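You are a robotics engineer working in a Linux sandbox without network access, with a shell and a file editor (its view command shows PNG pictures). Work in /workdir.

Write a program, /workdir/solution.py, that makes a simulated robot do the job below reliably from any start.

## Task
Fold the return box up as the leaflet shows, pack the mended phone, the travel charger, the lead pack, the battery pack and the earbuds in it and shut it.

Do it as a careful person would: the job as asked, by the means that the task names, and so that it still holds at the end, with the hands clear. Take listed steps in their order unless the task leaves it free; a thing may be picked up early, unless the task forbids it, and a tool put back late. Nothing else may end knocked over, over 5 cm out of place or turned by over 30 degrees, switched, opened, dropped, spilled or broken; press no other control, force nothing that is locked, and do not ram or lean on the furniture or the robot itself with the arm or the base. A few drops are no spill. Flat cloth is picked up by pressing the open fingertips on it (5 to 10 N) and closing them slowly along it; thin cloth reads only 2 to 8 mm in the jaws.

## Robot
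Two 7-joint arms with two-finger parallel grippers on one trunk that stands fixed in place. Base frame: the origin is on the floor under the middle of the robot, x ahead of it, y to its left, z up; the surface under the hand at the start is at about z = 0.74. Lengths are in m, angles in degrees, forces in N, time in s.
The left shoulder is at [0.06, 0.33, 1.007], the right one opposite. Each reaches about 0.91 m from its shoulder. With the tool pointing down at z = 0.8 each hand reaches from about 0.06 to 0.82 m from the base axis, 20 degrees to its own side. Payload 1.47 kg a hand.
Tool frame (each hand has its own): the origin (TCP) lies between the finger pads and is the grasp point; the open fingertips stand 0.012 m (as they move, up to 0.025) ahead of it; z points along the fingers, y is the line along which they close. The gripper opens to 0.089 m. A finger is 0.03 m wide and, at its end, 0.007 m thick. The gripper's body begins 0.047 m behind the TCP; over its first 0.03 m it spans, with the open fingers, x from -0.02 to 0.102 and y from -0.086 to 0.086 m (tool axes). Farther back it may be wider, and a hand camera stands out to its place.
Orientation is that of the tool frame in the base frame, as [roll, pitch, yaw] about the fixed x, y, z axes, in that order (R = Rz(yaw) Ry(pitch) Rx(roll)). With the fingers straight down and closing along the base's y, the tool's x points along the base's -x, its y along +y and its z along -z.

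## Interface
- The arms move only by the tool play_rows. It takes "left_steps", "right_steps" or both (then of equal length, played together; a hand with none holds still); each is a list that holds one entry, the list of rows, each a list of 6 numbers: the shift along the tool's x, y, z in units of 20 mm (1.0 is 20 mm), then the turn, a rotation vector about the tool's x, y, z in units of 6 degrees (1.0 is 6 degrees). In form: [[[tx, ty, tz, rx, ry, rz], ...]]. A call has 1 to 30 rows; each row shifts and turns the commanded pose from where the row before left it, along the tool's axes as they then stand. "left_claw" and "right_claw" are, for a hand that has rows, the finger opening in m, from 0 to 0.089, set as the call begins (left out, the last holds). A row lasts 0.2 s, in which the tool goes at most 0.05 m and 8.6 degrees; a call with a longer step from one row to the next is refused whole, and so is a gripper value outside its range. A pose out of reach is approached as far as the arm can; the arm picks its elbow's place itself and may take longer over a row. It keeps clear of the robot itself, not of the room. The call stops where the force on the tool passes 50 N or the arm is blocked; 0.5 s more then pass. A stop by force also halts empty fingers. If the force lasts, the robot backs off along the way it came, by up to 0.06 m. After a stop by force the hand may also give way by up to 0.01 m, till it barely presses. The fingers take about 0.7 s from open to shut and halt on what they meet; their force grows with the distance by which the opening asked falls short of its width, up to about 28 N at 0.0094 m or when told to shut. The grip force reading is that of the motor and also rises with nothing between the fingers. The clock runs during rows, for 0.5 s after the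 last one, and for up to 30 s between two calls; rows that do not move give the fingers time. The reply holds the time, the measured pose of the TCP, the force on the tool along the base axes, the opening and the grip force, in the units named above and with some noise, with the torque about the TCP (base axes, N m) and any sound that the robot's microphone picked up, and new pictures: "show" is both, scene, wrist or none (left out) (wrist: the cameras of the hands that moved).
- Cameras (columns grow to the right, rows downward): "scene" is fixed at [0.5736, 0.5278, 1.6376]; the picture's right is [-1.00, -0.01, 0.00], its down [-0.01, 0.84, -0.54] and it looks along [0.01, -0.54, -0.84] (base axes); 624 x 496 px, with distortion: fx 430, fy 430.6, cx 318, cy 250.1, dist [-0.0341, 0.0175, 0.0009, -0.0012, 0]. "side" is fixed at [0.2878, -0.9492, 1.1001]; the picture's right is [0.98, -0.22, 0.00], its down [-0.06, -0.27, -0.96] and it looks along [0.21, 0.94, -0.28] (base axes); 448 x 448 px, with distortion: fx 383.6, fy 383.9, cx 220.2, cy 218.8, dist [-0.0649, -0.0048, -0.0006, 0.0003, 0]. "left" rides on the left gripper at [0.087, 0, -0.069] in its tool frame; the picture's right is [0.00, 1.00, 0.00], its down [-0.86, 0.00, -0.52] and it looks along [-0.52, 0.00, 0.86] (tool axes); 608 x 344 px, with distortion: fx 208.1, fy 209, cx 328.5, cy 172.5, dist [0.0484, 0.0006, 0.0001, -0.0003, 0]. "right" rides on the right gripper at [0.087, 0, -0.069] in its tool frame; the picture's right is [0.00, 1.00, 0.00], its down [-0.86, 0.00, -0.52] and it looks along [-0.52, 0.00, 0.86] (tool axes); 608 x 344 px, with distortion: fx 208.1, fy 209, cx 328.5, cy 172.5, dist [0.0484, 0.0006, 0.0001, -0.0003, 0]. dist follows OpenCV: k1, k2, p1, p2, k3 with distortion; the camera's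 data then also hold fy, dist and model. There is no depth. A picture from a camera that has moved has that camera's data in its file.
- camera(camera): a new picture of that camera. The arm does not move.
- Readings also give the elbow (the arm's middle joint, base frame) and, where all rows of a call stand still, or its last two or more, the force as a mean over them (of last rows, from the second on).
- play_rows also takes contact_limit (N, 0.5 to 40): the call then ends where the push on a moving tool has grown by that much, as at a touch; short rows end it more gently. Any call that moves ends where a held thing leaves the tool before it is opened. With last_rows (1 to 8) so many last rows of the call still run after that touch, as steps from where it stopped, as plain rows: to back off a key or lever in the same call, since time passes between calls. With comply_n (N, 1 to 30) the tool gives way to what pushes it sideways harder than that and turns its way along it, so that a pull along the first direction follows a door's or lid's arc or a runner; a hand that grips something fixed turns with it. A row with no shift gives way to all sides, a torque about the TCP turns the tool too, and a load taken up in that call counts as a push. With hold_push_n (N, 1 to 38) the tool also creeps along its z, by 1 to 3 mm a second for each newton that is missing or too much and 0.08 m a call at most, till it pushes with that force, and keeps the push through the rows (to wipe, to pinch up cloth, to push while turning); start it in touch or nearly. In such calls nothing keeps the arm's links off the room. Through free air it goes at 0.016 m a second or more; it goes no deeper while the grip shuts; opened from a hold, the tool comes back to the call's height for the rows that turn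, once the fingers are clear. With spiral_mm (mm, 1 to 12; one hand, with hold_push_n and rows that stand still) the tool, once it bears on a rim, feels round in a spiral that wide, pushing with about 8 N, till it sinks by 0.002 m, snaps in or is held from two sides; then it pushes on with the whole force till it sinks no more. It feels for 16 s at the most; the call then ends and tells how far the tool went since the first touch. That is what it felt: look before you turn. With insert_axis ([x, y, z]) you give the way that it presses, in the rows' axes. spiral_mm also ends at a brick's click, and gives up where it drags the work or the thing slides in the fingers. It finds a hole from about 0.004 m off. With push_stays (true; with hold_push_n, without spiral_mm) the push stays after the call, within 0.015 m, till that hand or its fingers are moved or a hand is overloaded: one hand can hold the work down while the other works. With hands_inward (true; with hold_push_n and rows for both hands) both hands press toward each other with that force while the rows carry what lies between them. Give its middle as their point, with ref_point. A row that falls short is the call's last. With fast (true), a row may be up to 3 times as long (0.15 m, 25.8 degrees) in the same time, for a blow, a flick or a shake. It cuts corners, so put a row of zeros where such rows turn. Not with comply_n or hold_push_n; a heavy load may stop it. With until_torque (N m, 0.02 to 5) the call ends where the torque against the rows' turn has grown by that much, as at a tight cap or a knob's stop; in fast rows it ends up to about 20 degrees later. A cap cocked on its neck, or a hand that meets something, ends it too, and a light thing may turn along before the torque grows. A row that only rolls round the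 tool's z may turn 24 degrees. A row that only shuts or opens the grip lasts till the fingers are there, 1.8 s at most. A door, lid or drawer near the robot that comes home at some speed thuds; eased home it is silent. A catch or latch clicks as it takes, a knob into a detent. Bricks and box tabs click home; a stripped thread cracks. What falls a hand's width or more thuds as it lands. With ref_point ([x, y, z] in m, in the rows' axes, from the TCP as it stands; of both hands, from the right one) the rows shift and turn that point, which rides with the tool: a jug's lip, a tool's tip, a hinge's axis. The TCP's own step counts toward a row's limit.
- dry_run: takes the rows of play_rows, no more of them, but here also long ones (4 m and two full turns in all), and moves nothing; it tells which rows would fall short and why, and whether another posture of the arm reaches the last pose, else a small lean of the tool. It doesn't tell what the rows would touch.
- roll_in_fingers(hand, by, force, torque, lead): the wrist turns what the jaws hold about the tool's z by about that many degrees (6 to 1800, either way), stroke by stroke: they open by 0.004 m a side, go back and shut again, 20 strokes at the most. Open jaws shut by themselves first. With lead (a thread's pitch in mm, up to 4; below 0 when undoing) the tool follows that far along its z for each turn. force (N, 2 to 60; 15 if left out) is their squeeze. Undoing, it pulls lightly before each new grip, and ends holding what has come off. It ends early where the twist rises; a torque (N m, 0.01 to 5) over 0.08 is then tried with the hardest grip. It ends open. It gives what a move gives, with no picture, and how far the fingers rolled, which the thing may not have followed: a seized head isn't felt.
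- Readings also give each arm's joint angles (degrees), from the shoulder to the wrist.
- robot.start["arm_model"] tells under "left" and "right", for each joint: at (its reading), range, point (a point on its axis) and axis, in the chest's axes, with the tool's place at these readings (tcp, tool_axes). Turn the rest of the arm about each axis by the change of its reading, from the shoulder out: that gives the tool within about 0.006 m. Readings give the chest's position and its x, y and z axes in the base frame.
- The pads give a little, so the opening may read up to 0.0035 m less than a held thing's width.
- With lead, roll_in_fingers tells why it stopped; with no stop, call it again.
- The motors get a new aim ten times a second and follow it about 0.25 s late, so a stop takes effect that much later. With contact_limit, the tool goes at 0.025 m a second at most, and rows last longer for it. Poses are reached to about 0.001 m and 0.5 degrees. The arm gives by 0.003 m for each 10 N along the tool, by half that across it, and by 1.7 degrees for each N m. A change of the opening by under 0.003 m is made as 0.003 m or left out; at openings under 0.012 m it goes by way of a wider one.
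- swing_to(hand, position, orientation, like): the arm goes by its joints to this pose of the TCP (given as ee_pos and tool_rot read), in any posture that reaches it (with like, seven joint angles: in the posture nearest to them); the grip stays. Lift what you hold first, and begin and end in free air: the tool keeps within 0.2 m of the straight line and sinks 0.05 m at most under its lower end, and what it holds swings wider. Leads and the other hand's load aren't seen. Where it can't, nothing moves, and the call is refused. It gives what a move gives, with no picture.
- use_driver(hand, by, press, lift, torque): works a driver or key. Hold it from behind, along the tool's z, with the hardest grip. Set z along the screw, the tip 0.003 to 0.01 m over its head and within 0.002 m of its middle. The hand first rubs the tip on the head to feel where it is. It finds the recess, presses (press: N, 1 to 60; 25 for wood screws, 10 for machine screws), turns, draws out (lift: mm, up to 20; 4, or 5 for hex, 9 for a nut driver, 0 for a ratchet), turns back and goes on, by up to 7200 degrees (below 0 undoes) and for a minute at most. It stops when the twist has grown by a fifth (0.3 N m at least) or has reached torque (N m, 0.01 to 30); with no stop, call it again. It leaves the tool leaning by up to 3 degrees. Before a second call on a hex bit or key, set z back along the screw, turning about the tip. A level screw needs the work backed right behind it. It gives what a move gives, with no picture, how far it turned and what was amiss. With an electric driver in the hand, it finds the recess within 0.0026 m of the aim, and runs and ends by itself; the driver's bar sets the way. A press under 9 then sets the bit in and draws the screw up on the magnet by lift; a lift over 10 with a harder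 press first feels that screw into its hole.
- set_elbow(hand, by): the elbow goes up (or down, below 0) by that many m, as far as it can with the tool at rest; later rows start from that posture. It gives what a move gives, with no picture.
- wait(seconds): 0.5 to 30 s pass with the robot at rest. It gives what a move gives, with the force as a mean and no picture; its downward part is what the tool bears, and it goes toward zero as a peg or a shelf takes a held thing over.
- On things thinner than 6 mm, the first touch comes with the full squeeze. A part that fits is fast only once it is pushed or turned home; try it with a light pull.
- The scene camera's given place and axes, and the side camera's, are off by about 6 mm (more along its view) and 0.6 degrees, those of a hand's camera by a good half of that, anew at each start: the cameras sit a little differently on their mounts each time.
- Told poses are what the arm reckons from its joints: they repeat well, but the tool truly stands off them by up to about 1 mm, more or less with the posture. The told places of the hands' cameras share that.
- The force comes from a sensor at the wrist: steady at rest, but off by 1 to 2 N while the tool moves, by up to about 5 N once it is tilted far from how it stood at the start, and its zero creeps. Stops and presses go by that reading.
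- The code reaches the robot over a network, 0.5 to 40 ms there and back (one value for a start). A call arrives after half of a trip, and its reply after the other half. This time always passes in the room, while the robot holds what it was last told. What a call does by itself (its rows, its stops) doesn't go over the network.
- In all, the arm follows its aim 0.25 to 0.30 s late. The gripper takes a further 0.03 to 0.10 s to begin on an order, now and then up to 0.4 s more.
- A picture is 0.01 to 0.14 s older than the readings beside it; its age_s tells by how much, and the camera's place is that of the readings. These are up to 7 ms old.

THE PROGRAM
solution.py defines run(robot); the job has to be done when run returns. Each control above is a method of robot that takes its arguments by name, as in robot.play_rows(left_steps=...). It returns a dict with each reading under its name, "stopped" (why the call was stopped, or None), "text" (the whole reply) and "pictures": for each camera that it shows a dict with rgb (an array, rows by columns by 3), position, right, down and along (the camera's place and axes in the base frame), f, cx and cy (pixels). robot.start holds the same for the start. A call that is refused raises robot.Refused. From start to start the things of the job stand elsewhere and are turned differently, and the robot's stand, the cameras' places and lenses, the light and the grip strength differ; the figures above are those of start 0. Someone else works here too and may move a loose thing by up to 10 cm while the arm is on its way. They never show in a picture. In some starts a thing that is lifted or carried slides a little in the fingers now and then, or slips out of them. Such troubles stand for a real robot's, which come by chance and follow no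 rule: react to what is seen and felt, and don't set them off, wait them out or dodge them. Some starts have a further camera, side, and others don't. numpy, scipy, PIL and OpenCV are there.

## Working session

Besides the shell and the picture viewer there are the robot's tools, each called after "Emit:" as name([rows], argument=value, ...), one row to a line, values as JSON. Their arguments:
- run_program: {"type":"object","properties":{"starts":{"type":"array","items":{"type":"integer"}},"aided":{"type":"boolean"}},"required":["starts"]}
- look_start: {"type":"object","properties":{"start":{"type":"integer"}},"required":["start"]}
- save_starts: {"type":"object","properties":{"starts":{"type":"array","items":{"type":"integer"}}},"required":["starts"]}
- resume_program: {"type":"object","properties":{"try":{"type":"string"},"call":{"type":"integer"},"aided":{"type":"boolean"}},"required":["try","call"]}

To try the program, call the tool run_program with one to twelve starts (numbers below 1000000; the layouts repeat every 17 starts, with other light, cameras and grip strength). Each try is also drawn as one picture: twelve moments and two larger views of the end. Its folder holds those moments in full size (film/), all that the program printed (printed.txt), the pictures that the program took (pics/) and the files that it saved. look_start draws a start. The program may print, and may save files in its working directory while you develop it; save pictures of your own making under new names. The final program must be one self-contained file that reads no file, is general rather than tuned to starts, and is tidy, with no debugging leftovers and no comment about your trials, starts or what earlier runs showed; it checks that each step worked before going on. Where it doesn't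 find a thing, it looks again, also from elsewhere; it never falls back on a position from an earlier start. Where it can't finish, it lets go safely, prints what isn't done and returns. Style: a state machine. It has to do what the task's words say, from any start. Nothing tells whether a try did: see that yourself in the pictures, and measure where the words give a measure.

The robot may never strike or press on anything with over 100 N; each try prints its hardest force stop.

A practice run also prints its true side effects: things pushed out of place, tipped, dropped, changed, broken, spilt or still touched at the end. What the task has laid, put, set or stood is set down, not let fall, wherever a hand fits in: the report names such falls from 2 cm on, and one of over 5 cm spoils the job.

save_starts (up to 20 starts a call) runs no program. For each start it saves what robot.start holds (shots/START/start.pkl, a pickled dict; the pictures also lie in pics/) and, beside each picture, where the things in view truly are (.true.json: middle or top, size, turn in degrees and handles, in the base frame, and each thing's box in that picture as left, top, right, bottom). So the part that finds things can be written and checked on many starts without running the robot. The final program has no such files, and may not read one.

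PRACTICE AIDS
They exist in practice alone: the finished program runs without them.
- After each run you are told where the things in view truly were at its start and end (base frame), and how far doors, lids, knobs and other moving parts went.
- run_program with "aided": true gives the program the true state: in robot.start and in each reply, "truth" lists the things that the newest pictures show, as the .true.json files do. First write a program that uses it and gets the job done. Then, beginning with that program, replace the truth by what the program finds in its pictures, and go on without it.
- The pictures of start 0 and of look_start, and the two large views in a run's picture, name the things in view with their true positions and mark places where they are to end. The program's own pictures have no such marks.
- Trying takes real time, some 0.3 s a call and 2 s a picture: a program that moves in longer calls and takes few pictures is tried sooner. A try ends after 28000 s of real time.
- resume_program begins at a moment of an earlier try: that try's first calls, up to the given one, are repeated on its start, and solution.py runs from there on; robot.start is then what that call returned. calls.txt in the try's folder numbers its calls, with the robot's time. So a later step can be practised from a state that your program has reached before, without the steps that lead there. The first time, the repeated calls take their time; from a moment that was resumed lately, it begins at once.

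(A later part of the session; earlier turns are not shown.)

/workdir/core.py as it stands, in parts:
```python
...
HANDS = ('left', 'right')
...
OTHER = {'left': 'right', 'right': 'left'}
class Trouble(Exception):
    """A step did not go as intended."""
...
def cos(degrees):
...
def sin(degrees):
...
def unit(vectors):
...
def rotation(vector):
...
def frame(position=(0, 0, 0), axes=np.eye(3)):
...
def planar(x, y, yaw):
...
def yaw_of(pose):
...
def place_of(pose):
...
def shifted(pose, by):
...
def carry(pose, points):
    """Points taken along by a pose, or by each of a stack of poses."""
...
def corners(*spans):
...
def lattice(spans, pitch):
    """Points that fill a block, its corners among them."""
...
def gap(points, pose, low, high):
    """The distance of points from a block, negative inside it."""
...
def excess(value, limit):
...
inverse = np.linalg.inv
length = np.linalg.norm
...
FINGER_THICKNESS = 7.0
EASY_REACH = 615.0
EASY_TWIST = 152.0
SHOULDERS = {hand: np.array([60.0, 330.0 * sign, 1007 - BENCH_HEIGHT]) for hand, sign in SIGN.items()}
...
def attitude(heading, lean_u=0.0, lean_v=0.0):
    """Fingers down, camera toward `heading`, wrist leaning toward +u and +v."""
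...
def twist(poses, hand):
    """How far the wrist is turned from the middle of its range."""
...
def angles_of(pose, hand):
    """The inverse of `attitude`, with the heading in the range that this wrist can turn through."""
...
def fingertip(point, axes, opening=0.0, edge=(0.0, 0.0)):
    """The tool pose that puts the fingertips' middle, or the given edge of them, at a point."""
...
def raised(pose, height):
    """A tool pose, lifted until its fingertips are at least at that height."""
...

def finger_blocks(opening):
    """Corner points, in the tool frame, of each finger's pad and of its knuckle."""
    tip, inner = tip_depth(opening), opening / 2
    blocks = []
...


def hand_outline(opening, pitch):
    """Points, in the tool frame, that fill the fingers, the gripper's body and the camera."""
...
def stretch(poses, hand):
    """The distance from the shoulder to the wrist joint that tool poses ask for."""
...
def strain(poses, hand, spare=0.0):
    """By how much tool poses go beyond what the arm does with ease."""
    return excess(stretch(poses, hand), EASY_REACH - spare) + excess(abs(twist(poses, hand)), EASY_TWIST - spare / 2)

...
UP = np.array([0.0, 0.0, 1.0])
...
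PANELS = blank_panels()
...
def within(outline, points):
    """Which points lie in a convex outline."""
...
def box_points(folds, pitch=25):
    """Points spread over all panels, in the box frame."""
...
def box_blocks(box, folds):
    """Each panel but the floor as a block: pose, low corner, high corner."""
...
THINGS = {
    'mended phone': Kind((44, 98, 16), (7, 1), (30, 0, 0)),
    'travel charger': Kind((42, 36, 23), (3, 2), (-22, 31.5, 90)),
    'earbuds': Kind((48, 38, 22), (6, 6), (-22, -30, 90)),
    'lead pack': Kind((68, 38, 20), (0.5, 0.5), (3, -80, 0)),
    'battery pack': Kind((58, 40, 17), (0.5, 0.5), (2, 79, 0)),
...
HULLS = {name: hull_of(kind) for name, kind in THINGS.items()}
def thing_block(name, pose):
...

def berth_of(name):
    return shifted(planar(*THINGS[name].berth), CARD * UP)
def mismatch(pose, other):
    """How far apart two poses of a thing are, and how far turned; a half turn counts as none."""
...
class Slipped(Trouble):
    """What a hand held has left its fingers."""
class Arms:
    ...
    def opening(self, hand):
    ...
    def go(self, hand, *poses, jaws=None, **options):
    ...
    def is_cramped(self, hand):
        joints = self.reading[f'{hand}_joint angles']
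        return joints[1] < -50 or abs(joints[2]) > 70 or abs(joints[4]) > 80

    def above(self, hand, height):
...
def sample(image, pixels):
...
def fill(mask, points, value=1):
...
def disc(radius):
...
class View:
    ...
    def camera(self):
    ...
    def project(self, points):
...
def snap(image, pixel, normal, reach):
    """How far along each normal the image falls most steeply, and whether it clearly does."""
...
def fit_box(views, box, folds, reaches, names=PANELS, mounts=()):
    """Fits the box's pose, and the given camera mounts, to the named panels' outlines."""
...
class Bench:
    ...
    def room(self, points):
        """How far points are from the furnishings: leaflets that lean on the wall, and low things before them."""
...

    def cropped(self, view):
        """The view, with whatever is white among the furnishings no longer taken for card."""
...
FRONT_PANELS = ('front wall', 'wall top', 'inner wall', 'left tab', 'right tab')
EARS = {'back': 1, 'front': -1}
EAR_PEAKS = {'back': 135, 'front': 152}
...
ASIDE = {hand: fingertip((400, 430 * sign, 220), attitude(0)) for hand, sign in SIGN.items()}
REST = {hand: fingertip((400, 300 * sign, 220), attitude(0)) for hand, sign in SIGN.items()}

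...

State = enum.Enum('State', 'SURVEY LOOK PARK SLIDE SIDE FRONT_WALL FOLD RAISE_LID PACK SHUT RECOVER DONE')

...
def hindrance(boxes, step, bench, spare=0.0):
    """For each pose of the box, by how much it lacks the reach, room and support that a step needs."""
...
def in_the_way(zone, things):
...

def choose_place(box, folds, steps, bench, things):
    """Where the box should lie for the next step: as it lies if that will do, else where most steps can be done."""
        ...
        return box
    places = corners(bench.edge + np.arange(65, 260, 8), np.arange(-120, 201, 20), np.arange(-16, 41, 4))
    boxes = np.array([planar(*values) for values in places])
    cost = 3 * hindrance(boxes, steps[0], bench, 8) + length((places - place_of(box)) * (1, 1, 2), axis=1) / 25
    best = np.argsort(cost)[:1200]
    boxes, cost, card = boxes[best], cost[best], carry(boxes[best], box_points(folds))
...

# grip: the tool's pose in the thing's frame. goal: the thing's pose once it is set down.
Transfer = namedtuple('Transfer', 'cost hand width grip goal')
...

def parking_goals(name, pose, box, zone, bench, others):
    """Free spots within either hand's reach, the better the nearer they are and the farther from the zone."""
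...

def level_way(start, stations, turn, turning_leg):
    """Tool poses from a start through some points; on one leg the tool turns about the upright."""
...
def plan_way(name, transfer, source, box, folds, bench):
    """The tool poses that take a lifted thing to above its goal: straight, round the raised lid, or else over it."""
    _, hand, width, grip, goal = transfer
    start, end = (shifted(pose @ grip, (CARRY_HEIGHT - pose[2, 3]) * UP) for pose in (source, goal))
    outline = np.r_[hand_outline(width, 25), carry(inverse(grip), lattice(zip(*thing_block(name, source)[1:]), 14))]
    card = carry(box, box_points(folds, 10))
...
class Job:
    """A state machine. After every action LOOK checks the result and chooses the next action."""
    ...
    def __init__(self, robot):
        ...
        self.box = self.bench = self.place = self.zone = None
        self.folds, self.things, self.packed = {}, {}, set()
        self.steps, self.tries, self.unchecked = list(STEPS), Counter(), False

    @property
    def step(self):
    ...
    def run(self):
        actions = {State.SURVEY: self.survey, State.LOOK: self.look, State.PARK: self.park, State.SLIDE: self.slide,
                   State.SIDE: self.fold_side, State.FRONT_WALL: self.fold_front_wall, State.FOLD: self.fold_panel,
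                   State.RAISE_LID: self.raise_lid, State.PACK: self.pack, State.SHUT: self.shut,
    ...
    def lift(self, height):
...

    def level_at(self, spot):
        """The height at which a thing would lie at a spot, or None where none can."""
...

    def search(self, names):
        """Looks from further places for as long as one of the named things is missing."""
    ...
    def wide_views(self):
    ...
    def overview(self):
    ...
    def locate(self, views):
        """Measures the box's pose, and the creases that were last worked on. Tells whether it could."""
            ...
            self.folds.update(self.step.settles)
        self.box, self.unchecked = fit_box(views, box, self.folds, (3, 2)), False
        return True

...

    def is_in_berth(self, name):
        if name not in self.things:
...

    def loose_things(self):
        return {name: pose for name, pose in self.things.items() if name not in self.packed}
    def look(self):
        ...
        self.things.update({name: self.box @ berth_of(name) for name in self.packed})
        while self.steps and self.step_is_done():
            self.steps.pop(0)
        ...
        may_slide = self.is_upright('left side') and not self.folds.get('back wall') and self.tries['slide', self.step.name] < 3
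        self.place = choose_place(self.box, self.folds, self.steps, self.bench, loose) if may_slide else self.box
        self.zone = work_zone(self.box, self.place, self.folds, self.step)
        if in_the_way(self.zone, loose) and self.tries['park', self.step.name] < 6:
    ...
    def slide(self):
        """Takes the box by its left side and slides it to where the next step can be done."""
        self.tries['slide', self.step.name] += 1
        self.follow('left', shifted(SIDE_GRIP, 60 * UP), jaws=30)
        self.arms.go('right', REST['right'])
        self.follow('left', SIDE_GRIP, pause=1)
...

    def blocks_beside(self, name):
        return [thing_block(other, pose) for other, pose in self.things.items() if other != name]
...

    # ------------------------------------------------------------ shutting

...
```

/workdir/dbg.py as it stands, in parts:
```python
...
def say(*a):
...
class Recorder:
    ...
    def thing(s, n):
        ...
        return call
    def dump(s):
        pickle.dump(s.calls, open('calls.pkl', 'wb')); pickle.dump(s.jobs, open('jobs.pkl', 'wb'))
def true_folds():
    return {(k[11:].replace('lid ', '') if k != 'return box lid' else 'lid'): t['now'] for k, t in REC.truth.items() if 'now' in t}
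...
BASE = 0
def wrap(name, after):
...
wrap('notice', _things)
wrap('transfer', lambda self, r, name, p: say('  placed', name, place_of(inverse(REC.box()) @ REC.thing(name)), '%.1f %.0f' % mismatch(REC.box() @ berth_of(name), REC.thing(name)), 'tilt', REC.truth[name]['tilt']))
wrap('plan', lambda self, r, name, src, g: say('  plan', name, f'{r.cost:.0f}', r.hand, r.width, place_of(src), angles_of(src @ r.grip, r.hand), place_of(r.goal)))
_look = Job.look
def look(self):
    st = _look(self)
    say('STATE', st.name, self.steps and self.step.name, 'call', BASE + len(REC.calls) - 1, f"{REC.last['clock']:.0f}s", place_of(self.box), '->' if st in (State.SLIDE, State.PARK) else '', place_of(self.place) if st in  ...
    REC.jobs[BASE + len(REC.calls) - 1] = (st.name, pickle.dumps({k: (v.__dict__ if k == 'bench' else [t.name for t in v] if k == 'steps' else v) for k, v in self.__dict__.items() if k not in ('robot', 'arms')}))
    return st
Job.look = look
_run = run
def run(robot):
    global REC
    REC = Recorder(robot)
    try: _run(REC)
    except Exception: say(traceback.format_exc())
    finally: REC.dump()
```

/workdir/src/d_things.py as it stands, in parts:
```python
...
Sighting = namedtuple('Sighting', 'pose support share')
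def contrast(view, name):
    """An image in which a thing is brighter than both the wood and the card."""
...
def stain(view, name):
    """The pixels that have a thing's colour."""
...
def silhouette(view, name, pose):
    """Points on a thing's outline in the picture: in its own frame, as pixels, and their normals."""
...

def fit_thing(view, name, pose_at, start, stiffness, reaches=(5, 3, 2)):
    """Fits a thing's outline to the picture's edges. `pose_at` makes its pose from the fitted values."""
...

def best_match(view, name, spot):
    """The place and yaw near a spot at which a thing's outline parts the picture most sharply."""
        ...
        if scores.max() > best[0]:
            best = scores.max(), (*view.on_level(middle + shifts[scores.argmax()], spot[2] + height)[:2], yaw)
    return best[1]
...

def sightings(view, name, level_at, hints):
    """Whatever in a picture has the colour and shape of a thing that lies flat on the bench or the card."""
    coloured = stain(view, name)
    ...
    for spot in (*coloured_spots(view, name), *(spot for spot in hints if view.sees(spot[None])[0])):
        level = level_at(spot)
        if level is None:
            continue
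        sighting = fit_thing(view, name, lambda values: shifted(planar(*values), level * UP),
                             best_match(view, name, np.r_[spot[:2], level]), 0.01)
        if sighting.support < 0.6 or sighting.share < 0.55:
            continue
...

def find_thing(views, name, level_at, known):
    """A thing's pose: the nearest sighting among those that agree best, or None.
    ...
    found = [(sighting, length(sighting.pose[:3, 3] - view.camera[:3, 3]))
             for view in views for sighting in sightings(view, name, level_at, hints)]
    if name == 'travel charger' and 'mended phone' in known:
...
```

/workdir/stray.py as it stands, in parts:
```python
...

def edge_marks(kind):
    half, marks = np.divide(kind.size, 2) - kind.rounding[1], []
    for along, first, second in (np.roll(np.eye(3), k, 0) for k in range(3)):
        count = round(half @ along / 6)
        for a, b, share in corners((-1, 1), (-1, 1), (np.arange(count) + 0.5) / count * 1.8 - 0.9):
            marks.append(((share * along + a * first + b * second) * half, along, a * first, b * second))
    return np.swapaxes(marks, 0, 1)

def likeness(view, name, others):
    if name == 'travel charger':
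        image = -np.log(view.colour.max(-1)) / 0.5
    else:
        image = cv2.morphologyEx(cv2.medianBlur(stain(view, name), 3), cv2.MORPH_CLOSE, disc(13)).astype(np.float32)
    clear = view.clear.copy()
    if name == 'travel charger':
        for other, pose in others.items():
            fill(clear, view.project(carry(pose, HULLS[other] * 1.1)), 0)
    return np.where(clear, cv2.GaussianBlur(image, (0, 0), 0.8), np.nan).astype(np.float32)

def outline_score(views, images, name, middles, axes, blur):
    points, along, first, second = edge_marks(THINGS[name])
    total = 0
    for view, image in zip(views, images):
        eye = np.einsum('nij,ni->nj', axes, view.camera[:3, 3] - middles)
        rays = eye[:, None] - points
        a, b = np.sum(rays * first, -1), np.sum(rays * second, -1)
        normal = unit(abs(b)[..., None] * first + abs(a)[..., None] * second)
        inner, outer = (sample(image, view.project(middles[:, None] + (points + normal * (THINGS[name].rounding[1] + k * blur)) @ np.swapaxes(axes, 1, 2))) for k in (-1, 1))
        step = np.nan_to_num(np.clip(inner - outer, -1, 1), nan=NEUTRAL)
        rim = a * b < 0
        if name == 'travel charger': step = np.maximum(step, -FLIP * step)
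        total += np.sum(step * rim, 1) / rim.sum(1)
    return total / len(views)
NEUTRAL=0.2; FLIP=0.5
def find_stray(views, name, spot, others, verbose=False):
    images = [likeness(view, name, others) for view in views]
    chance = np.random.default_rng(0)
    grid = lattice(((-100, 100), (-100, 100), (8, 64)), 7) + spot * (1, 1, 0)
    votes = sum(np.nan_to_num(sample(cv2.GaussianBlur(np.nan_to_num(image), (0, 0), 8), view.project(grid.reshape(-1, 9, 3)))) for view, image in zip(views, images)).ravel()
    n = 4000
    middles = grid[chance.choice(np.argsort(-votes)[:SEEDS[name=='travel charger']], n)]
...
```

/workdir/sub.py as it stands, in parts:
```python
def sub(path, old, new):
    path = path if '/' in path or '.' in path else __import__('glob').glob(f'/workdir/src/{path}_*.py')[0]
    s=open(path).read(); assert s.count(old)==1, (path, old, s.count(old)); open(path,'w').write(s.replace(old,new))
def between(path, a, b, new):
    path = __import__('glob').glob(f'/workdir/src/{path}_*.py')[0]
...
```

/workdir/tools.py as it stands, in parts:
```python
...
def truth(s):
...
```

```bash
cd /workdir && cp -r src src_bak_055 && python - <<'E'
from sub import *
# geometry / reach
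sub('a','''EASY_REACH = 615.0
''','''EASY_REACH = 160.0, 615.0
''')
sub('a','''    return excess(stretch(poses, hand), EASY_REACH - spare) + excess(abs(twist(poses, hand)), EASY_TWIST - spare / 2)''',
'''    reach = stretch(poses, hand)
    return (excess(EASY_REACH[0] + spare, reach) + excess(reach, EASY_REACH[1] - spare)
            + excess(abs(twist(poses, hand)), EASY_TWIST - spare / 2))''')
sub('a','''def finger_blocks(opening):''','''def drawn_back(pose):
    """A tool pose from which the fingers slide over a thing, and to which they leave it."""
    return pose @ frame((0, 0, -28))


def finger_blocks(opening):''')
sub('a','''def berth_of(name):''','''def heights_of(name, pose):
    """The heights of a thing's lowest and highest points."""
    heights = carry(pose, HULLS[name])[:, 2]
    return heights.min(), heights.max()


def tilt_of(pose):
    return np.degrees(np.arccos(min(pose[2, 2], 1)))


def berth_of(name):''')
sub('b','''return joints[1] < -50 or abs(joints[2]) > 70 or abs(joints[4]) > 80''','''return joints[1] < -50 or not -40 < joints[2] < 60 or abs(joints[4]) > 70''')
sub('f','''EARS = {''','''TRAY_PANELS = [name for name in PANELS if name not in ('back wall', 'lid', 'flap', 'left wing', 'right wing')]
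EARS = {''')
sub('f','''REST = {''','''ROUND_VIEWS = (-120, -90, -25), (0, -60, 0), (0, 60, 0), (-120, 90, -25)
REST = {''')
sub('f',"'SURVEY LOOK PARK SLIDE","'SURVEY LOOK CHOOSE INSPECT RETRIEVE PARK SLIDE")
# things
sub('d','''def sightings(view, name, level_at, hints):
    """Whatever in a picture has the colour and shape of a thing that lies flat on the bench or the card."""''',
'''def sightings(view, name, may_lie_at, hints):
    """Whatever in a picture has the colour and shape of a thing that lies flat on the bench."""''')
sub('d','''        level = level_at(spot)
        if level is None:
            continue
        sighting = fit_thing(view, name, lambda values: shifted(planar(*values), level * UP),
                             best_match(view, name, np.r_[spot[:2], level]), 0.01)
''','''        if not may_lie_at(spot):
            continue
        sighting = fit_thing(view, name, best_match(view, name, spot * (1, 1, 0)))
''')
between('d','def fit_thing(','def best_match(','''def fit_thing(view, name, place):
    """Fits the outline of a thing that lies flat to the picture's edges."""
    start = place = np.array(place, float)
    _, pixel, normal = silhouette(view, name, planar(*start))
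    light = np.median(sample(view.colour[..., 0], (pixel + 6 * normal)[None]))
    image = contrast(view, name) * (1.3 if name == 'earbuds' else 1.2 / np.clip(light, 0.3, 1))
    for reach in (5, 3, 2, None):
        points, pixel, normal = silhouette(view, name, planar(*place))
        offset, found = snap(image, pixel, normal, reach or 2)
        shown = sample(view.clear, pixel[None])[0] > 0
        found &= shown
        if reach is None:
            return Sighting(planar(*place), found.sum() / max(shown.sum(), 1), shown.mean())
        target = (pixel + offset[:, None] * normal)[found]

        def misfit(change):
            pixels = view.project(carry(planar(*start + change), points[found]))
            return np.r_[np.sum((pixels - target) * normal[found], 1), change / 100]

        place = start + least_squares(misfit, place - start, loss='cauchy', f_scale=reach / 3,
                                      x_scale='jac', max_nfev=10, ftol=1e-3).x


''')
sub('d','spot[2] + height)[:2]','height)[:2]')
sub('d','def find_thing(views, name, level_at, known):','def find_thing(views, name, may_lie_at, known):')
sub('d','sightings(view, name, level_at, hints)]','sightings(view, name, may_lie_at, hints)]')
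open('src/d_things.py','a').write('''

def edge_marks(kind):
    """Points along a thing's edges, about its middle, and the normals of the two faces that meet at each."""
    half, marks = np.divide(kind.size, 2) - kind.rounding[1], []
    for along, first, second in (np.roll(np.eye(3), shift, 0) for shift in range(3)):
        count = round(half @ along / 6)
        for a, b, share in corners((-1, 1), (-1, 1), (np.arange(count) + 0.5) / count * 1.8 - 0.9):
            marks.append(((share * along + a * first + b * second) * half, a * first, b * second))
    return np.swapaxes(marks, 0, 1)


def likeness(view, name, others):
    """An image that falls by about one across a thing's outline, and is NaN where it tells nothing."""
    clear = view.clear.copy()
    if name == 'travel charger':
        image = -2 * np.log(view.colour.max(-1))
        for other, pose in others.items():
            fill(clear, view.project(carry(pose, HULLS[other] * 1.1)), 0)
    else:
        image = cv2.morphologyEx(cv2.medianBlur(stain(view, name), 3), cv2.MORPH_CLOSE, disc(13))
    return np.where(clear, cv2.GaussianBlur(image.astype(np.float32), (0, 0), 0.8), np.float32('nan'))


def outline_scores(view, image, name, poses, blur):
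    """How well a thing's outline follows an image, for each of many poses of its middle."""
    points, first, second = edge_marks(THINGS[name])
    rays = carry(inverse(poses), view.camera[None, :3, 3]) - points
    a, b = np.sum(rays * first, -1), np.sum(rays * second, -1)
    normals = unit(abs(b)[..., None] * first + abs(a)[..., None] * second)
    inner, outer = (sample(image, view.project(carry(poses, points + normals * (THINGS[name].rounding[1] + out))))
                    for out in (-blur, blur))
    steps = np.nan_to_num(np.clip(inner - outer, -1, 1), nan=0.2)
    return np.mean(steps, 1, where=a * b < 0)


def find_stray(views, name, spots, others):
    """The pose of a thing that lies in any way at one of the spots, or None. Guesses are bred until they fit."""
    size, chance = np.array(THINGS[name].size), np.random.default_rng(0)
    images = [likeness(view, name, others) for view in views]
    votes = sum(sample(cv2.GaussianBlur(np.nan_to_num(image), (0, 0), 8), view.project(spots[None]))[0]
                for view, image in zip(views, images))
    middles = spots[chance.choice(np.argsort(-votes)[:150 if name == 'travel charger' else 25], 4000)]
    turns = (Rotation.from_rotvec(chance.uniform(0, np.pi, (4000, 1)) * UP)
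             * Rotation.from_rotvec(chance.normal(size=(4000, 3)) * chance.uniform(size=(4000, 1))))
    for blur, kept in zip(np.geomspace(6, 1.5, 14), np.geomspace(150, 8, 14).astype(int)):
        poses = np.tile(np.eye(4), (len(middles), 1, 1))
        poses[:, :3, :3], poses[:, :3, 3] = turns.as_matrix(), middles
        poses[:, 2, 3] += excess(0, carry(poses, HULLS[name] - size / 2 * UP)[..., 2].min(1))
        scores = np.mean([outline_scores(*pair, name, poses, blur) for pair in zip(views, images)], 0)
        parents = np.resize(np.argsort(-scores)[:kept], 900)
        noise = chance.normal(size=(900, 6)) * chance.uniform(0, blur, (900, 1))
        noise[:kept] = 0
        middles = poses[parents, :3, 3] + 0.7 * noise[:, :3]
        turns = Rotation.from_rotvec(noise[:, 3:] * 2 / size.max()) * turns[parents]
    pose = poses[parents[0]]
    pose = pose @ frame(axes=rotation((180 * (pose[2, 2] < 0), 0, 0))) @ frame(-size / 2 * UP)
    return pose if scores.max() > 0.33 else None
''')
# plans
between('g','def choose_place(','    places = corners(','''def choose_place(box, folds, steps, bench, things, must_move):
    """Where the box should lie for the next step: as it lies if that will do, else where most steps can be done."""
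    if hindrance(box[None], steps[0], bench)[0] < 1 and not must_move:
        return box
''')
sub('g','''    cost = 3 * hindrance(boxes, steps[0], bench, 8) + length((places - place_of(box)) * (1, 1, 2), axis=1) / 25
''','''    distance = length((places - place_of(box)) * (1, 1, 2), axis=1)
    cost = 3 * hindrance(boxes, steps[0], bench, 8) + distance / 25 + must_move * excess(40, distance)
''')
between('g','# grip: the tool','def parking_goals','''# pose: the tool's, in the thing's frame. width: the thing's between the jaws. opening: theirs as they come down.
Grip = namedtuple('Grip', 'cost pose width opening')
# goal: the thing's pose once it is set down.
Transfer = namedtuple('Transfer', 'cost hand grip goal')
HOVER_HEIGHT = 62.0
CARRY_HEIGHT = 56.0
TRAVEL_HEIGHT = 165.0


def flat_grips(name):
    """The ways to take a thing from above, upright or tilted about the line on which the jaws close."""
    width, depth, height = THINGS[name].size
    for heading, across, cost in ((90, width, 0), (-90, width, 0), (0, depth, 2), (180, depth, 2)):
        for tilt in (0, -14, 14, -28, 28) if across < 75 else ():
            axes = attitude(heading, tilt * cos(heading), tilt * sin(heading))
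            level = (height - 11 if across > 60 else 5) + 12 * abs(sin(tilt))
            yield Grip(cost + abs(tilt) / 5, fingertip((0, 0, level), axes, across), across, across + 16)


def stray_grips(name, pose):
    """The ways to take a thing however it lies: by any two faces that are steep enough."""
    size, hull = THINGS[name].size, carry(pose, HULLS[name])
    middle = hull.mean(0)
    for index, sign, lean in itertools.product(range(3), (1, -1), (0, -18, 18)):
        closing, width = sign * pose[:3, index], size[index]
        if width > 75 or abs(closing[2]) > 0.72:
            continue
        down = rotation(closing * lean) @ unit(closing * closing[2] - UP)
        axes = np.transpose([np.cross(closing, down), closing, down])
        half_length, _, half_depth = ((hull - middle) @ axes).max(0)
        for aside, depth, spare in corners((0, -0.4, 0.4), (4, -1), (16, 8)):
            tool = fingertip(middle + axes @ (aside * half_length, 0, min(depth, 35 - half_depth)), axes, width)
            lowest = carry(tool, hand_outline(width + spare, 200))[:, 2].min()
            cost = (abs(lean) / 6 + 10 * abs(closing[2]) + 8 * abs(aside) + (4 - depth) + (16 - spare) / 2
                    + 6 * (index == 2) + 2 * excess(5, lowest))
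            yield Grip(cost, inverse(pose) @ shifted(tool, excess(5, lowest) * UP), width, width + spare)


def awkwardness(hand, tool, opening, bench, blocks):
    """By how much a hand that comes down to a pose lacks reach and room."""
    tools = np.array([tool, drawn_back(tool), *(raised(drawn_back(tool), height) for height in (HOVER_HEIGHT, 120))])
    points = carry(tools[:3], hand_outline(opening, 14)).reshape(-1, 3)
    gaps = np.array([min(gap(points, *block).min() for block in blocks), bench.room(points).min() - 3])
    return (strain(tools, hand).max() + stretch(tool, hand) / 200 + np.sum(excess(7, gaps) + 3 * excess(1, gaps))
            + excess(200, length((tool - ASIDE[OTHER[hand]])[:2, 3])) / 5)


def plan_transfer(grips, pose, goals, bench, blocks):
    """The easiest way to bring a thing to one of the goals, which come with a cost each."""
    best = Transfer(np.inf, None, None, None)
    for grip, hand in itertools.product(sorted(grips, key=lambda grip: grip.cost), HANDS):
        if grip.cost + strain(pose @ grip.pose, hand) > best.cost - 4:
            continue
        cost = grip.cost + awkwardness(hand, pose @ grip.pose, grip.opening, bench, blocks)
        for extra, goal in goals:
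            if cost + extra + strain(goal @ grip.pose, hand) < best.cost - 2:
                total = cost + extra + awkwardness(hand, goal @ grip.pose, grip.width + 5, bench, blocks)
                best = min(best, Transfer(total, hand, grip, goal), key=lambda transfer: transfer.cost)
    return best


''')
sub('g','''def level_way(''','''def laid_over(name, pose):
    """How a thing that lies aslant stands on the bench after the hand has turned it flat as far as it can."""
    axes = rotation(unit(np.cross(pose[2, :3], UP)) * excess(tilt_of(pose), 35))
    return frame(-heights_of(name, frame(axes=axes))[0] * UP, axes)


def level_way(''')
sub('g','''    _, hand, width, grip, goal = transfer
    start, end = (shifted(pose @ grip, (CARRY_HEIGHT - pose[2, 3]) * UP) for pose in (source, goal))
''','''    _, hand, (_, grip, width, _), goal = transfer
    start = shifted(source @ grip, max(CARRY_HEIGHT - heights_of(name, source)[0], 15) * UP)
    end = frame(np.r_[(goal @ grip)[:2, 3], start[2, 3]], (goal @ grip)[:3, :3])
''')
# job
sub('h','''        self.folds, self.things, self.packed = {}, {}, set()
''','''        self.folds, self.things, self.packed = {}, {}, set()
        self.views, self.doubts, self.stray = [], {}, None
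''')
sub('h','''State.LOOK: self.look, State.PARK: self.park, State.SLIDE: self.slide,
''','''State.LOOK: self.look, State.CHOOSE: self.choose,
                   State.INSPECT: self.inspect, State.RETRIEVE: self.retrieve, State.PARK: self.park, State.SLIDE: self.slide,
''')
between('h','    def level_at(','    def search(','''    def may_lie_at(self, spot):
        """Whether a spot is on the open bench."""
        return self.bench.is_free(spot) and not within(PANELS['floor'].outline, carry(inverse(self.box), [spot]))[0]

    def notice(self, views):
        for name in THINGS:
            pose = None if name in self.packed else find_thing(views, name, self.may_lie_at, self.things)
            if pose is not None:
                self.things[name] = pose

''')
sub('e','''    def cropped(''','''    def is_free(self, spots):
        return (spots[..., 0] > self.edge + 10) & (abs(spots[..., 1]) < 600) & (self.room(spots * (1, 1, 0)) > -15)

    def cropped(''')
sub('h','''        self.box, self.unchecked = fit_box(views, box, self.folds, (3, 2)), False
''','''        if 0 < self.folds.get('back wall', 0) < 60:
            box = fit_box(views, box, self.folds, (5, 3, 2), TRAY_PANELS)
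        else:
            box = fit_box(views, box, self.folds, (3, 2))
        self.box, self.unchecked = box, False
''')
between('h','    def is_in_berth(','    def loose_things','''    def is_in_berth(self, name, pose):
        size = np.array(THINGS[name].size)
        return (abs(carry(inverse(self.box @ berth_of(name)) @ pose, HULLS[name])) < size * (0.5, 0.5, 1) + (6, 6, 12)).all()

''')
between('h','    def look(self):','        while self.steps and self.step_is_done','''    def look(self):
        views = self.views = self.overview()
        if not self.locate(views) and not self.locate(views + [self.bench.cropped(view) for view in self.wide_views()]):
            self.tries['troubles'] += 4
            raise Trouble('the box is not in sight')
        self.things.update({name: self.box @ berth_of(name) for name in self.packed})
        self.notice(views)
        return State.CHOOSE

    def views_around(self, spot):
        hand = 'left' if spot[1] > 0 else 'right'
        self.arms.go(OTHER[hand], ASIDE[OTHER[hand]])
        views = []
        for x, y, lean in ROUND_VIEWS:
            pose = fingertip((max(spot[0] + x, 270), spot[1] + y, TRAVEL_HEIGHT), attitude(0, lean), 89)
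            self.arms.go(hand, pose, jaws=89, pause=2, free=True)
            views.append(self.view(hand))
        return views

    def inspect(self):
        """Finds out how a thing lies that was packed, has slipped, or was not where it should be."""
        name, spot = self.doubts.popitem()
        spots = lattice(((-120, 120), (-120, 120), (8, 64)), 7) + spot * (1, 1, 0)
        spots, others = spots[self.bench.is_free(spots)], self.others(name)
        pose = find_stray(self.views, name, spots, others)
        if pose is None or not self.is_in_berth(name, pose):
            pose = find_stray(self.views + self.views_around(spot), name, spots, others)
        if pose is None:
            return State.CHOOSE
        if self.is_in_berth(name, pose):
            self.packed.add(name)
            self.things[name] = self.box @ berth_of(name)
            return State.CHOOSE
        self.packed.discard(name)
        nearest = gap(carry(self.box, box_points(self.folds, 10)), *thing_block(name, pose)).min()
        if nearest > 20 and heights_of(name, pose)[1] < THINGS[name].size[2] + 9:
            self.things[name] = planar(*place_of(pose))
            return State.CHOOSE
        self.things[name], self.stray = pose, name
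        return State.RETRIEVE

    def choose(self):
        if self.doubts:
            return State.INSPECT
''')
sub('h','''        self.place = choose_place(self.box, self.folds, self.steps, self.bench, loose) if may_slide else self.box
''','''        must_move = self.tries[self.step.name] == 3 and self.tries['slid after', self.step.name] < 3
        self.place = choose_place(self.box, self.folds, self.steps, self.bench, loose, must_move) if may_slide else self.box
''')
sub('h','''        self.tries['slide', self.step.name] += 1
''','''        self.tries['slide', self.step.name] += 1
        self.tries['slid after', self.step.name] = self.tries[self.step.name]
''')
between('h','    def blocks_beside(','    # ------------------------------------------------------------ shutting','''    def others(self, name):
        return {other: pose for other, pose in self.things.items() if other != name}

    def blocks_beside(self, name):
        return [thing_block(*entry) for entry in self.others(name).items()]

    def plan(self, name, source, goals, grips=None):
        blocks = self.blocks_beside(name) + box_blocks(self.box, self.folds)
        return plan_transfer(grips or flat_grips(name), source, goals, self.bench, blocks)

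    def free_spots(self, name):
        card = box_points(self.folds)
        zone = np.r_[self.zone, carry(self.box, card), carry(self.place, card)]
        return parking_goals(name, self.things[name], self.box, zone, self.bench, self.blocks_beside(name))

    def parking_plan(self, name):
        return self.plan(name, self.things[name], self.free_spots(name))

    def packing_plan(self, name):
        """Straight into the box, or first to a spot where the thing can be taken with a better grip."""
        berths = [(0, self.box @ berth_of(name) @ planar(0, 0, turn)) for turn in (0, 180)]
        direct = self.plan(name, self.things[name], berths)
        if direct.cost < 20 or self.tries['carry', name] > 2:
            return direct
        first = self.parking_plan(name)
        return first if first.cost + self.plan(name, first.goal, berths).cost + 5 < direct.cost else direct

    def park(self):
        self.tries['park', self.step.name] += 1
        name = in_the_way(self.zone, self.loose_things())[0]
        return self.convey(name, self.approach(name, self.parking_plan))

    def pack(self):
        name = next(name for name in THINGS if name not in self.packed)
        self.search([name])
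        if name not in self.things:
            self.doubts[name] = self.box[:3, 3]
            raise Trouble(f'the {name} is not in sight')
        return self.convey(name, self.approach(name, self.packing_plan))

    def retrieve(self):
        """Takes a thing that has fallen in, on or against the box, and lays it flat on the bench."""
        name, source = self.stray, self.things[self.stray]
        self.tries['troubles'] += 1
        goals = [(cost, goal @ laid_over(name, source)) for cost, goal in self.free_spots(name)]
        transfer = self.plan(name, source, goals, list(stray_grips(name, source)))
        self.hover(transfer, source, max(HOVER_HEIGHT, heights_of(name, source)[1] + 10))
        return self.convey(name, transfer)

    def hover(self, transfer, source, height):
        hand, tool = transfer.hand, drawn_back(source @ transfer.grip.pose)
        self.lift(TRAVEL_HEIGHT)
        self.arms.go(OTHER[hand], ASIDE[OTHER[hand]])
        self.arms.go(hand, raised(tool, TRAVEL_HEIGHT), raised(tool, height), jaws=transfer.grip.opening, pause=2, free=True)

    def approach(self, name, plan_for):
        """Brings the open jaws over a thing, following it if it turns out to lie elsewhere. Returns the plan."""
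        self.doubts[name] = self.things[name][:3, 3]
        for _ in range(4):
            transfer, known = plan_for(name), self.things[name]
            hand = transfer.hand
            self.hover(transfer, known, HOVER_HEIGHT)
            seen = find_thing([self.view(hand)], name, self.may_lie_at, self.things)
            if seen is None:
                self.arms.go(hand, self.arms.above(hand, 120), pause=2, free=True)
                seen = find_thing([self.view(hand)], name, self.may_lie_at, self.things)
            if seen is None:
                del self.things[name]
                raise Trouble(f'the {name} is not where it was')
            self.things[name] = min((seen @ planar(0, 0, turn) for turn in (0, 180)), key=lambda pose: length(pose - known))
            away, turned = mismatch(known, seen)
            if away < 8 and turned < 10:
                self.arms.go(hand, *(raised(drawn_back(self.things[name] @ transfer.grip.pose), height) for height in (45, 0)))
                return transfer
        raise Trouble(f'the {name} does not lie still')

    def convey(self, name, transfer):
        """Picks a thing up from under the open jaws and sets it down at the goal of a plan."""
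        _, hand, grip, goal = transfer
        self.tries['carry', name] += 1
        source = self.things.pop(name)
        self.doubts[name] = source[:3, 3]
        tool, way = source @ grip.pose, plan_way(name, transfer, source, self.box, self.folds, self.bench)
        self.arms.go(hand, drawn_back(tool), tool, contact_limit=6)
        if length((self.arms.pose(hand) - tool)[:3, 3]) > 4:
            raise Trouble(f'the fingers met something on the way down to the {name}')
        self.arms.go(hand, jaws=0, pause=4)
        if abs(self.arms.opening(hand) - grip.width) > 8:
            raise Trouble(f'the {name} is not between the fingers')
        try:
            self.bring(hand, way, goal @ grip.pose, tool)
        finally:
            self.doubts[name] = self.arms.pose(hand)[:3, 3]
        self.things[name] = goal
        if self.is_in_berth(name, goal):
            self.packed.add(name)
        elif tilt_of(source) < 1:
            del self.doubts[name]
        return State.LOOK

    def bring(self, hand, way, end, start):
        """Carries a load along a way and sets it down at the end; where that fails, back at the start."""
        width = self.arms.opening(hand)
        try:
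            self.arms.go(hand, *way, pause=2, free=True, holding=True)
            self.set_down(hand, end, width)
        except Slipped:
            raise
        except Trouble:
            reached = np.argmin([length((pose - self.arms.aim[hand])[:2, 3]) for pose in way])
            self.arms.go(hand, *way[reached::-1], free=True, holding=True)
            self.set_down(hand, start, width)
            self.doubts.update({name: self.things[name][:3, 3] for name in self.packed})
            raise

    def set_down(self, hand, tool, width):
        """Lowers a load until it rests, and lets go if that is where it should."""
        self.arms.go(hand, shifted(tool, 50 * UP), shifted(tool, 26 * UP), holding=True)
        for limit in (3, 7):
            self.arms.go(hand, shifted(tool, -1.5 * UP), contact_limit=limit, holding=True)
            if (self.arms.pose(hand) - tool)[2, 3] < 12:
                break
        else:
            raise Trouble('something is in the way of the load')
        if abs(self.arms.opening(hand) - width) > 6:
            raise Slipped('the load left the fingers')
        self.arms.go(hand, jaws=width + 5, pause=3)
        away = drawn_back(self.arms.aim[hand])
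        self.arms.go(hand, away, raised(away, 80), pause=1, free=True)

''')
E
grep -n "level_at\|grips_of\|EASY_REACH" src/*.py dbg.py
```

```text
src/a_geometry.py:108:EASY_REACH = 160.0, 615.0
src/a_geometry.py:194:    return (excess(EASY_REACH[0] + spare, reach) + excess(reach, EASY_REACH[1] - spare)
```

```bash
cd /workdir && python - <<'E'
from sub import *
between('g','    best = Transfer(np.inf, None, None, None)','def parking_goals','''    picks = [(grip.cost + awkwardness(hand, pose @ grip.pose, grip.opening, bench, blocks), hand, grip)
             for grip in grips for hand in HANDS if strain(pose @ grip.pose, hand) < 150]
    best = Transfer(np.inf, None, None, None)
    for (cost, hand, grip), (extra, goal) in itertools.product(sorted(picks, key=lambda pick: pick[0]), goals):
        if cost + extra + strain(goal @ grip.pose, hand) < best.cost - 2:
            total = cost + extra + awkwardness(hand, goal @ grip.pose, grip.width + 5, bench, blocks)
            best = min(best, Transfer(total, hand, grip, goal), key=lambda transfer: transfer.cost)
    if best.hand is None:
        raise Trouble('a thing lies out of reach')
    return best


''')
s=open('dbg.py').read()
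a=s.index("wrap('transfer'"); b=s.index("_run = run")
s=s[:a]+'''wrap('convey', lambda self, r, name, p: say('  placed', name, place_of(inverse(REC.box()) @ REC.thing(name)), '%.1f %.0f' % mismatch(REC.box() @ berth_of(name), REC.thing(name)), 'tilt', REC.truth[name]['tilt']))
wrap('plan', lambda self, r, name, src, *g: say('  plan', name, f'{r.cost:.0f}', r.hand, r.grip.width, r.grip.opening, place_of(src), angles_of(src @ r.grip.pose, r.hand).round(), place_of(r.goal), angles_of(r.goal @ r.grip.pose, r.hand).round()))
_find_stray = find_stray
STRAYS = []
def find_stray(views, name, spots, others):
    P = _find_stray(views, name, spots, others); t = REC.truth.get(name)
    STRAYS.append((len(REC.calls) - 1, len(views), name, spots, others))
    pickle.dump(STRAYS, open('strays.pkl', 'wb'))
    if t:
        c = np.array(t['centre']) * 1000 - (0, 0, 740)
        say('  stray', name, len(views), 'at', carry(inverse(REC.box()), c).round(), 'tilt', t['tilt'], 'NONE' if P is None else f"e{(carry(P, HULLS[name]).mean(0) - c).round()} dyaw {(yaw_of(P) - t['yaw'] + 90) % 180 - 90:.0f} tilt {tilt_of(P):.0f}")
    return P
_choose = Job.choose
def choose(self):
    st = _choose(self)
    say('STATE', st.name, self.steps and self.step.name, 'call', BASE + len(REC.calls) - 1, f"{REC.last['clock']:.0f}s", place_of(self.box), '->' if st in (State.SLIDE, State.PARK) else '', place_of(self.place) if st in (State.SLIDE, State.PARK) else '', [np.round(REC.last[h + '_joint angles']).astype(int).tolist() for h in HANDS])
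    REC.jobs[BASE + len(REC.calls) - 1] = (st.name, pickle.dumps({k: (v.__dict__ if k == 'bench' else [t.name for t in v] if k == 'steps' else v) for k, v in self.__dict__.items() if k not in ('robot', 'arms', 'views')}))
    return st
Job.choose = choose
'''+s[b:]
s=s.replace("def dump(s):\n","def dump(s):\n        open('base.txt', 'w').write(str(BASE))\n")
open('dbg.py','w').write(s)
open('exp/drop.py','w').write('''

DROPS = Counter()
_bring = Job.bring
def bring(self, hand, way, end, start):
    name = next(n for n in THINGS if n not in self.things)
    to_box = length((end - self.box)[:2, 3]) < 120
    if not to_box or DROPS[name] >= (2 if name in ('travel charger', 'mended phone') else 1): return _bring(self, hand, way, end, start)
    DROPS[name] += 1
    rng = np.random.default_rng(int(abs(self.box[0, 3] * 1000)) + sum(DROPS.values()))
    local = carry(inverse(self.box), [p[:3, 3] for p in way])
    near = [i for i, p in enumerate(local) if -100 < p[0] < 90 and abs(p[1]) < 150 and i]
    k = rng.choice(near)
    stop = shifted(way[k], np.r_[rng.uniform(-15, 15, 2), 0])
    width = self.arms.opening(hand)
    self.arms.go(hand, *way[:k], stop, free=True, holding=True)
    say('  DROP', name, carry(inverse(self.box), stop[:3, 3]).round())
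    self.arms.go(hand, jaws=89, pause=4)
    raise Slipped('dropped on purpose')
Job.bring = bring
Job.TROUBLES_ALLOWED = 40
Job.TRIES_ALLOWED[State.PACK] = 40
''')
E
python res.py runs/054_start108 226 exp/drop.py && python -c "import solution" && cat build.sh && sed -n 226,228p runs/054_start108/calls.txt | cut -c1-150
```

```text
#!/bin/bash
# usage: build.sh [extra files]; writes solution.py
cd /workdir; cat src/[a-z]_*.py "$@" > solution.py; cat src/[a-z]_*.py > core.py; python3 -m py_compile solution.py
226 411.3 s camera
227 414.4 s play_rows
228 416.7 s play_rows
```

Emit:
resume_program(try="runs/054_start108", call=226, aided=true)

```text
start 108: the program ran to its end; ended at 1870 s after 1008 calls; force stops 0; side effects: earbuds was let fall 3 cm into its place; picture: runs/055_start108/film.png
truly, at the start (base frame, m): return box middle [0.506, -0.004, 0.741], turned -81.0 degrees; mended phone middle [0.641, 0.231, 0.748], turned 93.0 degrees; return box inside top [0.508, -0.004, 0.743], turned -81.0 degrees; travel charger middle [0.473, 0.28, 0.751], turned -98.0 degrees; lead pack middle [0.447, -0.226, 0.75], turned 107.0 degrees; battery pack middle [0.618, -0.249, 0.748], turned -139.0 degrees; earbuds middle [0.469, -0.313, 0.751], turned -166.0 degrees; return box left front ear middle [0.398, 0.115, 0.741], turned to -0.0 degrees (shut 90.0, open 0.0); return box left side middle [0.484, 0.129, 0.741], turned to 0.0 degrees (shut 90.0, open 0.0); return box right front ear middle [0.442, -0.151, 0.741], turned to -0.0 degrees (shut 90.0, open 0.0); return box left back ear middle [0.567, 0.143, 0.741], turned to 0.0 degrees (shut 90.0, open 0.0); return box right side middle [0.528, -0.137, 0.741], turned to 0.0 degrees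 (shut 90.0, open 0.0); return box front wall middle [0.422, -0.018, 0.741], turned to -0.0 degrees (shut 90.0, open 0.0); return box wall top middle [0.395, -0.022, 0.741], turned to -0.0 degrees (shut 90.0, open 0.0); return box inner wall middle [0.369, -0.026, 0.741], turned to -0.0 degrees (shut 90.0, open 0.0); return box right back ear middle [0.611, -0.123, 0.741], turned to 0.0 degrees (shut 90.0, open 0.0)
truly, at the end (base frame, m): return box middle [0.442, 0.02, 0.741], turned -74.0 degrees; mended phone middle [0.469, 0.028, 0.751], turned 16.0 degrees; return box inside top [0.444, 0.02, 0.743], turned -74.0 degrees; travel charger middle [0.413, 0.045, 0.754], turned 106.0 degrees; lead pack middle [0.447, -0.226, 0.75], turned 107.0 degrees; battery pack middle [0.618, -0.249, 0.748], turned -139.0 degrees; earbuds middle [0.446, -0.067, 0.767], turned 14.0 degrees; return box left lid wing middle [0.554, 0.162, 0.808], turned to 90.1 degrees (shut 90.0, open 0.0); shallow cell frame middle [0.453, 0.425, 0.746], turned -90.0 degrees; return box left side middle [0.412, 0.127, 0.765], turned to 89.3 degrees (shut 90.0, open 0.0); return box left back ear middle [0.478, 0.118, 0.765], turned to 83.4 degrees (shut 90.0, open 0.0); power bank lid middle [0.54, 0.425, 0.751], turned -90.0 degrees; return box left front ear middle [0.363, 0.083, 0.765], turned to 89.6 degrees (shut 90.0, open 0.0); return box right side middle [0.472, -0.088, 0.765], turned to 89.3 degrees (shut 90.0, open 0.0); return box right front ear middle [0.408, -0.076, 0.765], turned to 89.6 degrees (shut 90.0, open 0.0); power bank sleeve middle [0.63, 0.425, 0.781], turned -90.0 degrees
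truly, parts that move: return box left front ear turns from 90 (shut) to 0 (open) degrees: -0 at the start, -27.9 to 151.2 on the way, 89.6 at the end; return box left side turns from 90 (shut) to 0 (open) degrees: 0 at the start, 0 to 146.1 on the way, 89.3 at the end; return box right front ear turns from 90 (shut) to 0 (open) degrees: -0 at the start, -27.9 to 150.3 on the way, 89.6 at the end; return box left back ear turns from 90 (shut) to 0 (open) degrees: 0 at the start, -27.9 to 144 on the way, 83.4 at the end; return box right side turns from 90 (shut) to 0 (open) degrees: 0 at the start, 0 to 146.3 on the way, 89.3 at the end; return box front wall turns from 90 (shut) to 0 (open) degrees: -0 at the start, -0.1 to 91 on the way, 89.4 at the end; return box wall top turns from 90 (shut) to 0 (open) degrees: -0 at the start, -0 to 98.3 on the way, 90.7 at the end; return box inner wall turns from 90 (shut) to 0 (open) degrees: -0 at the start, -0 to 109.2 on the way, 88.4 at the end
PACK (packing): dropped on purpose
PACK (packing): dropped on purpose
PACK (packing): dropped on purpose
PACK (packing): dropped on purpose
RETRIEVE (packing): the travel charger is not between the fingers
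RETRIEVE (packing): the travel charger is not between the fingers
RETRIEVE (packing): the travel charger is not between the fingers
PACK (packing): the load left the fingers
RETRIEVE (packing): the travel charger is not between the fingers
PACK (packing): dropped on purpose
RETRIEVE (packing): the fingers met something on the way down to the earbuds
RETRIEVE (packing): the fingers met something on the way down to the earbuds
RETRIEVE (packing): the fingers met something on the way down to the earbuds
RETRIEVE (packing): the fingers met something on the way down to the earbuds
RETRIEVE (packing): the fingers met something on the way down to the earbuds
RETRIEVE (packing): the fingers met something on the way down to the earbuds
RETRIEVE (packing): the fingers met something on the way down to the earbuds
Not done: packing, keeping the lid raised, shutting the lid
```

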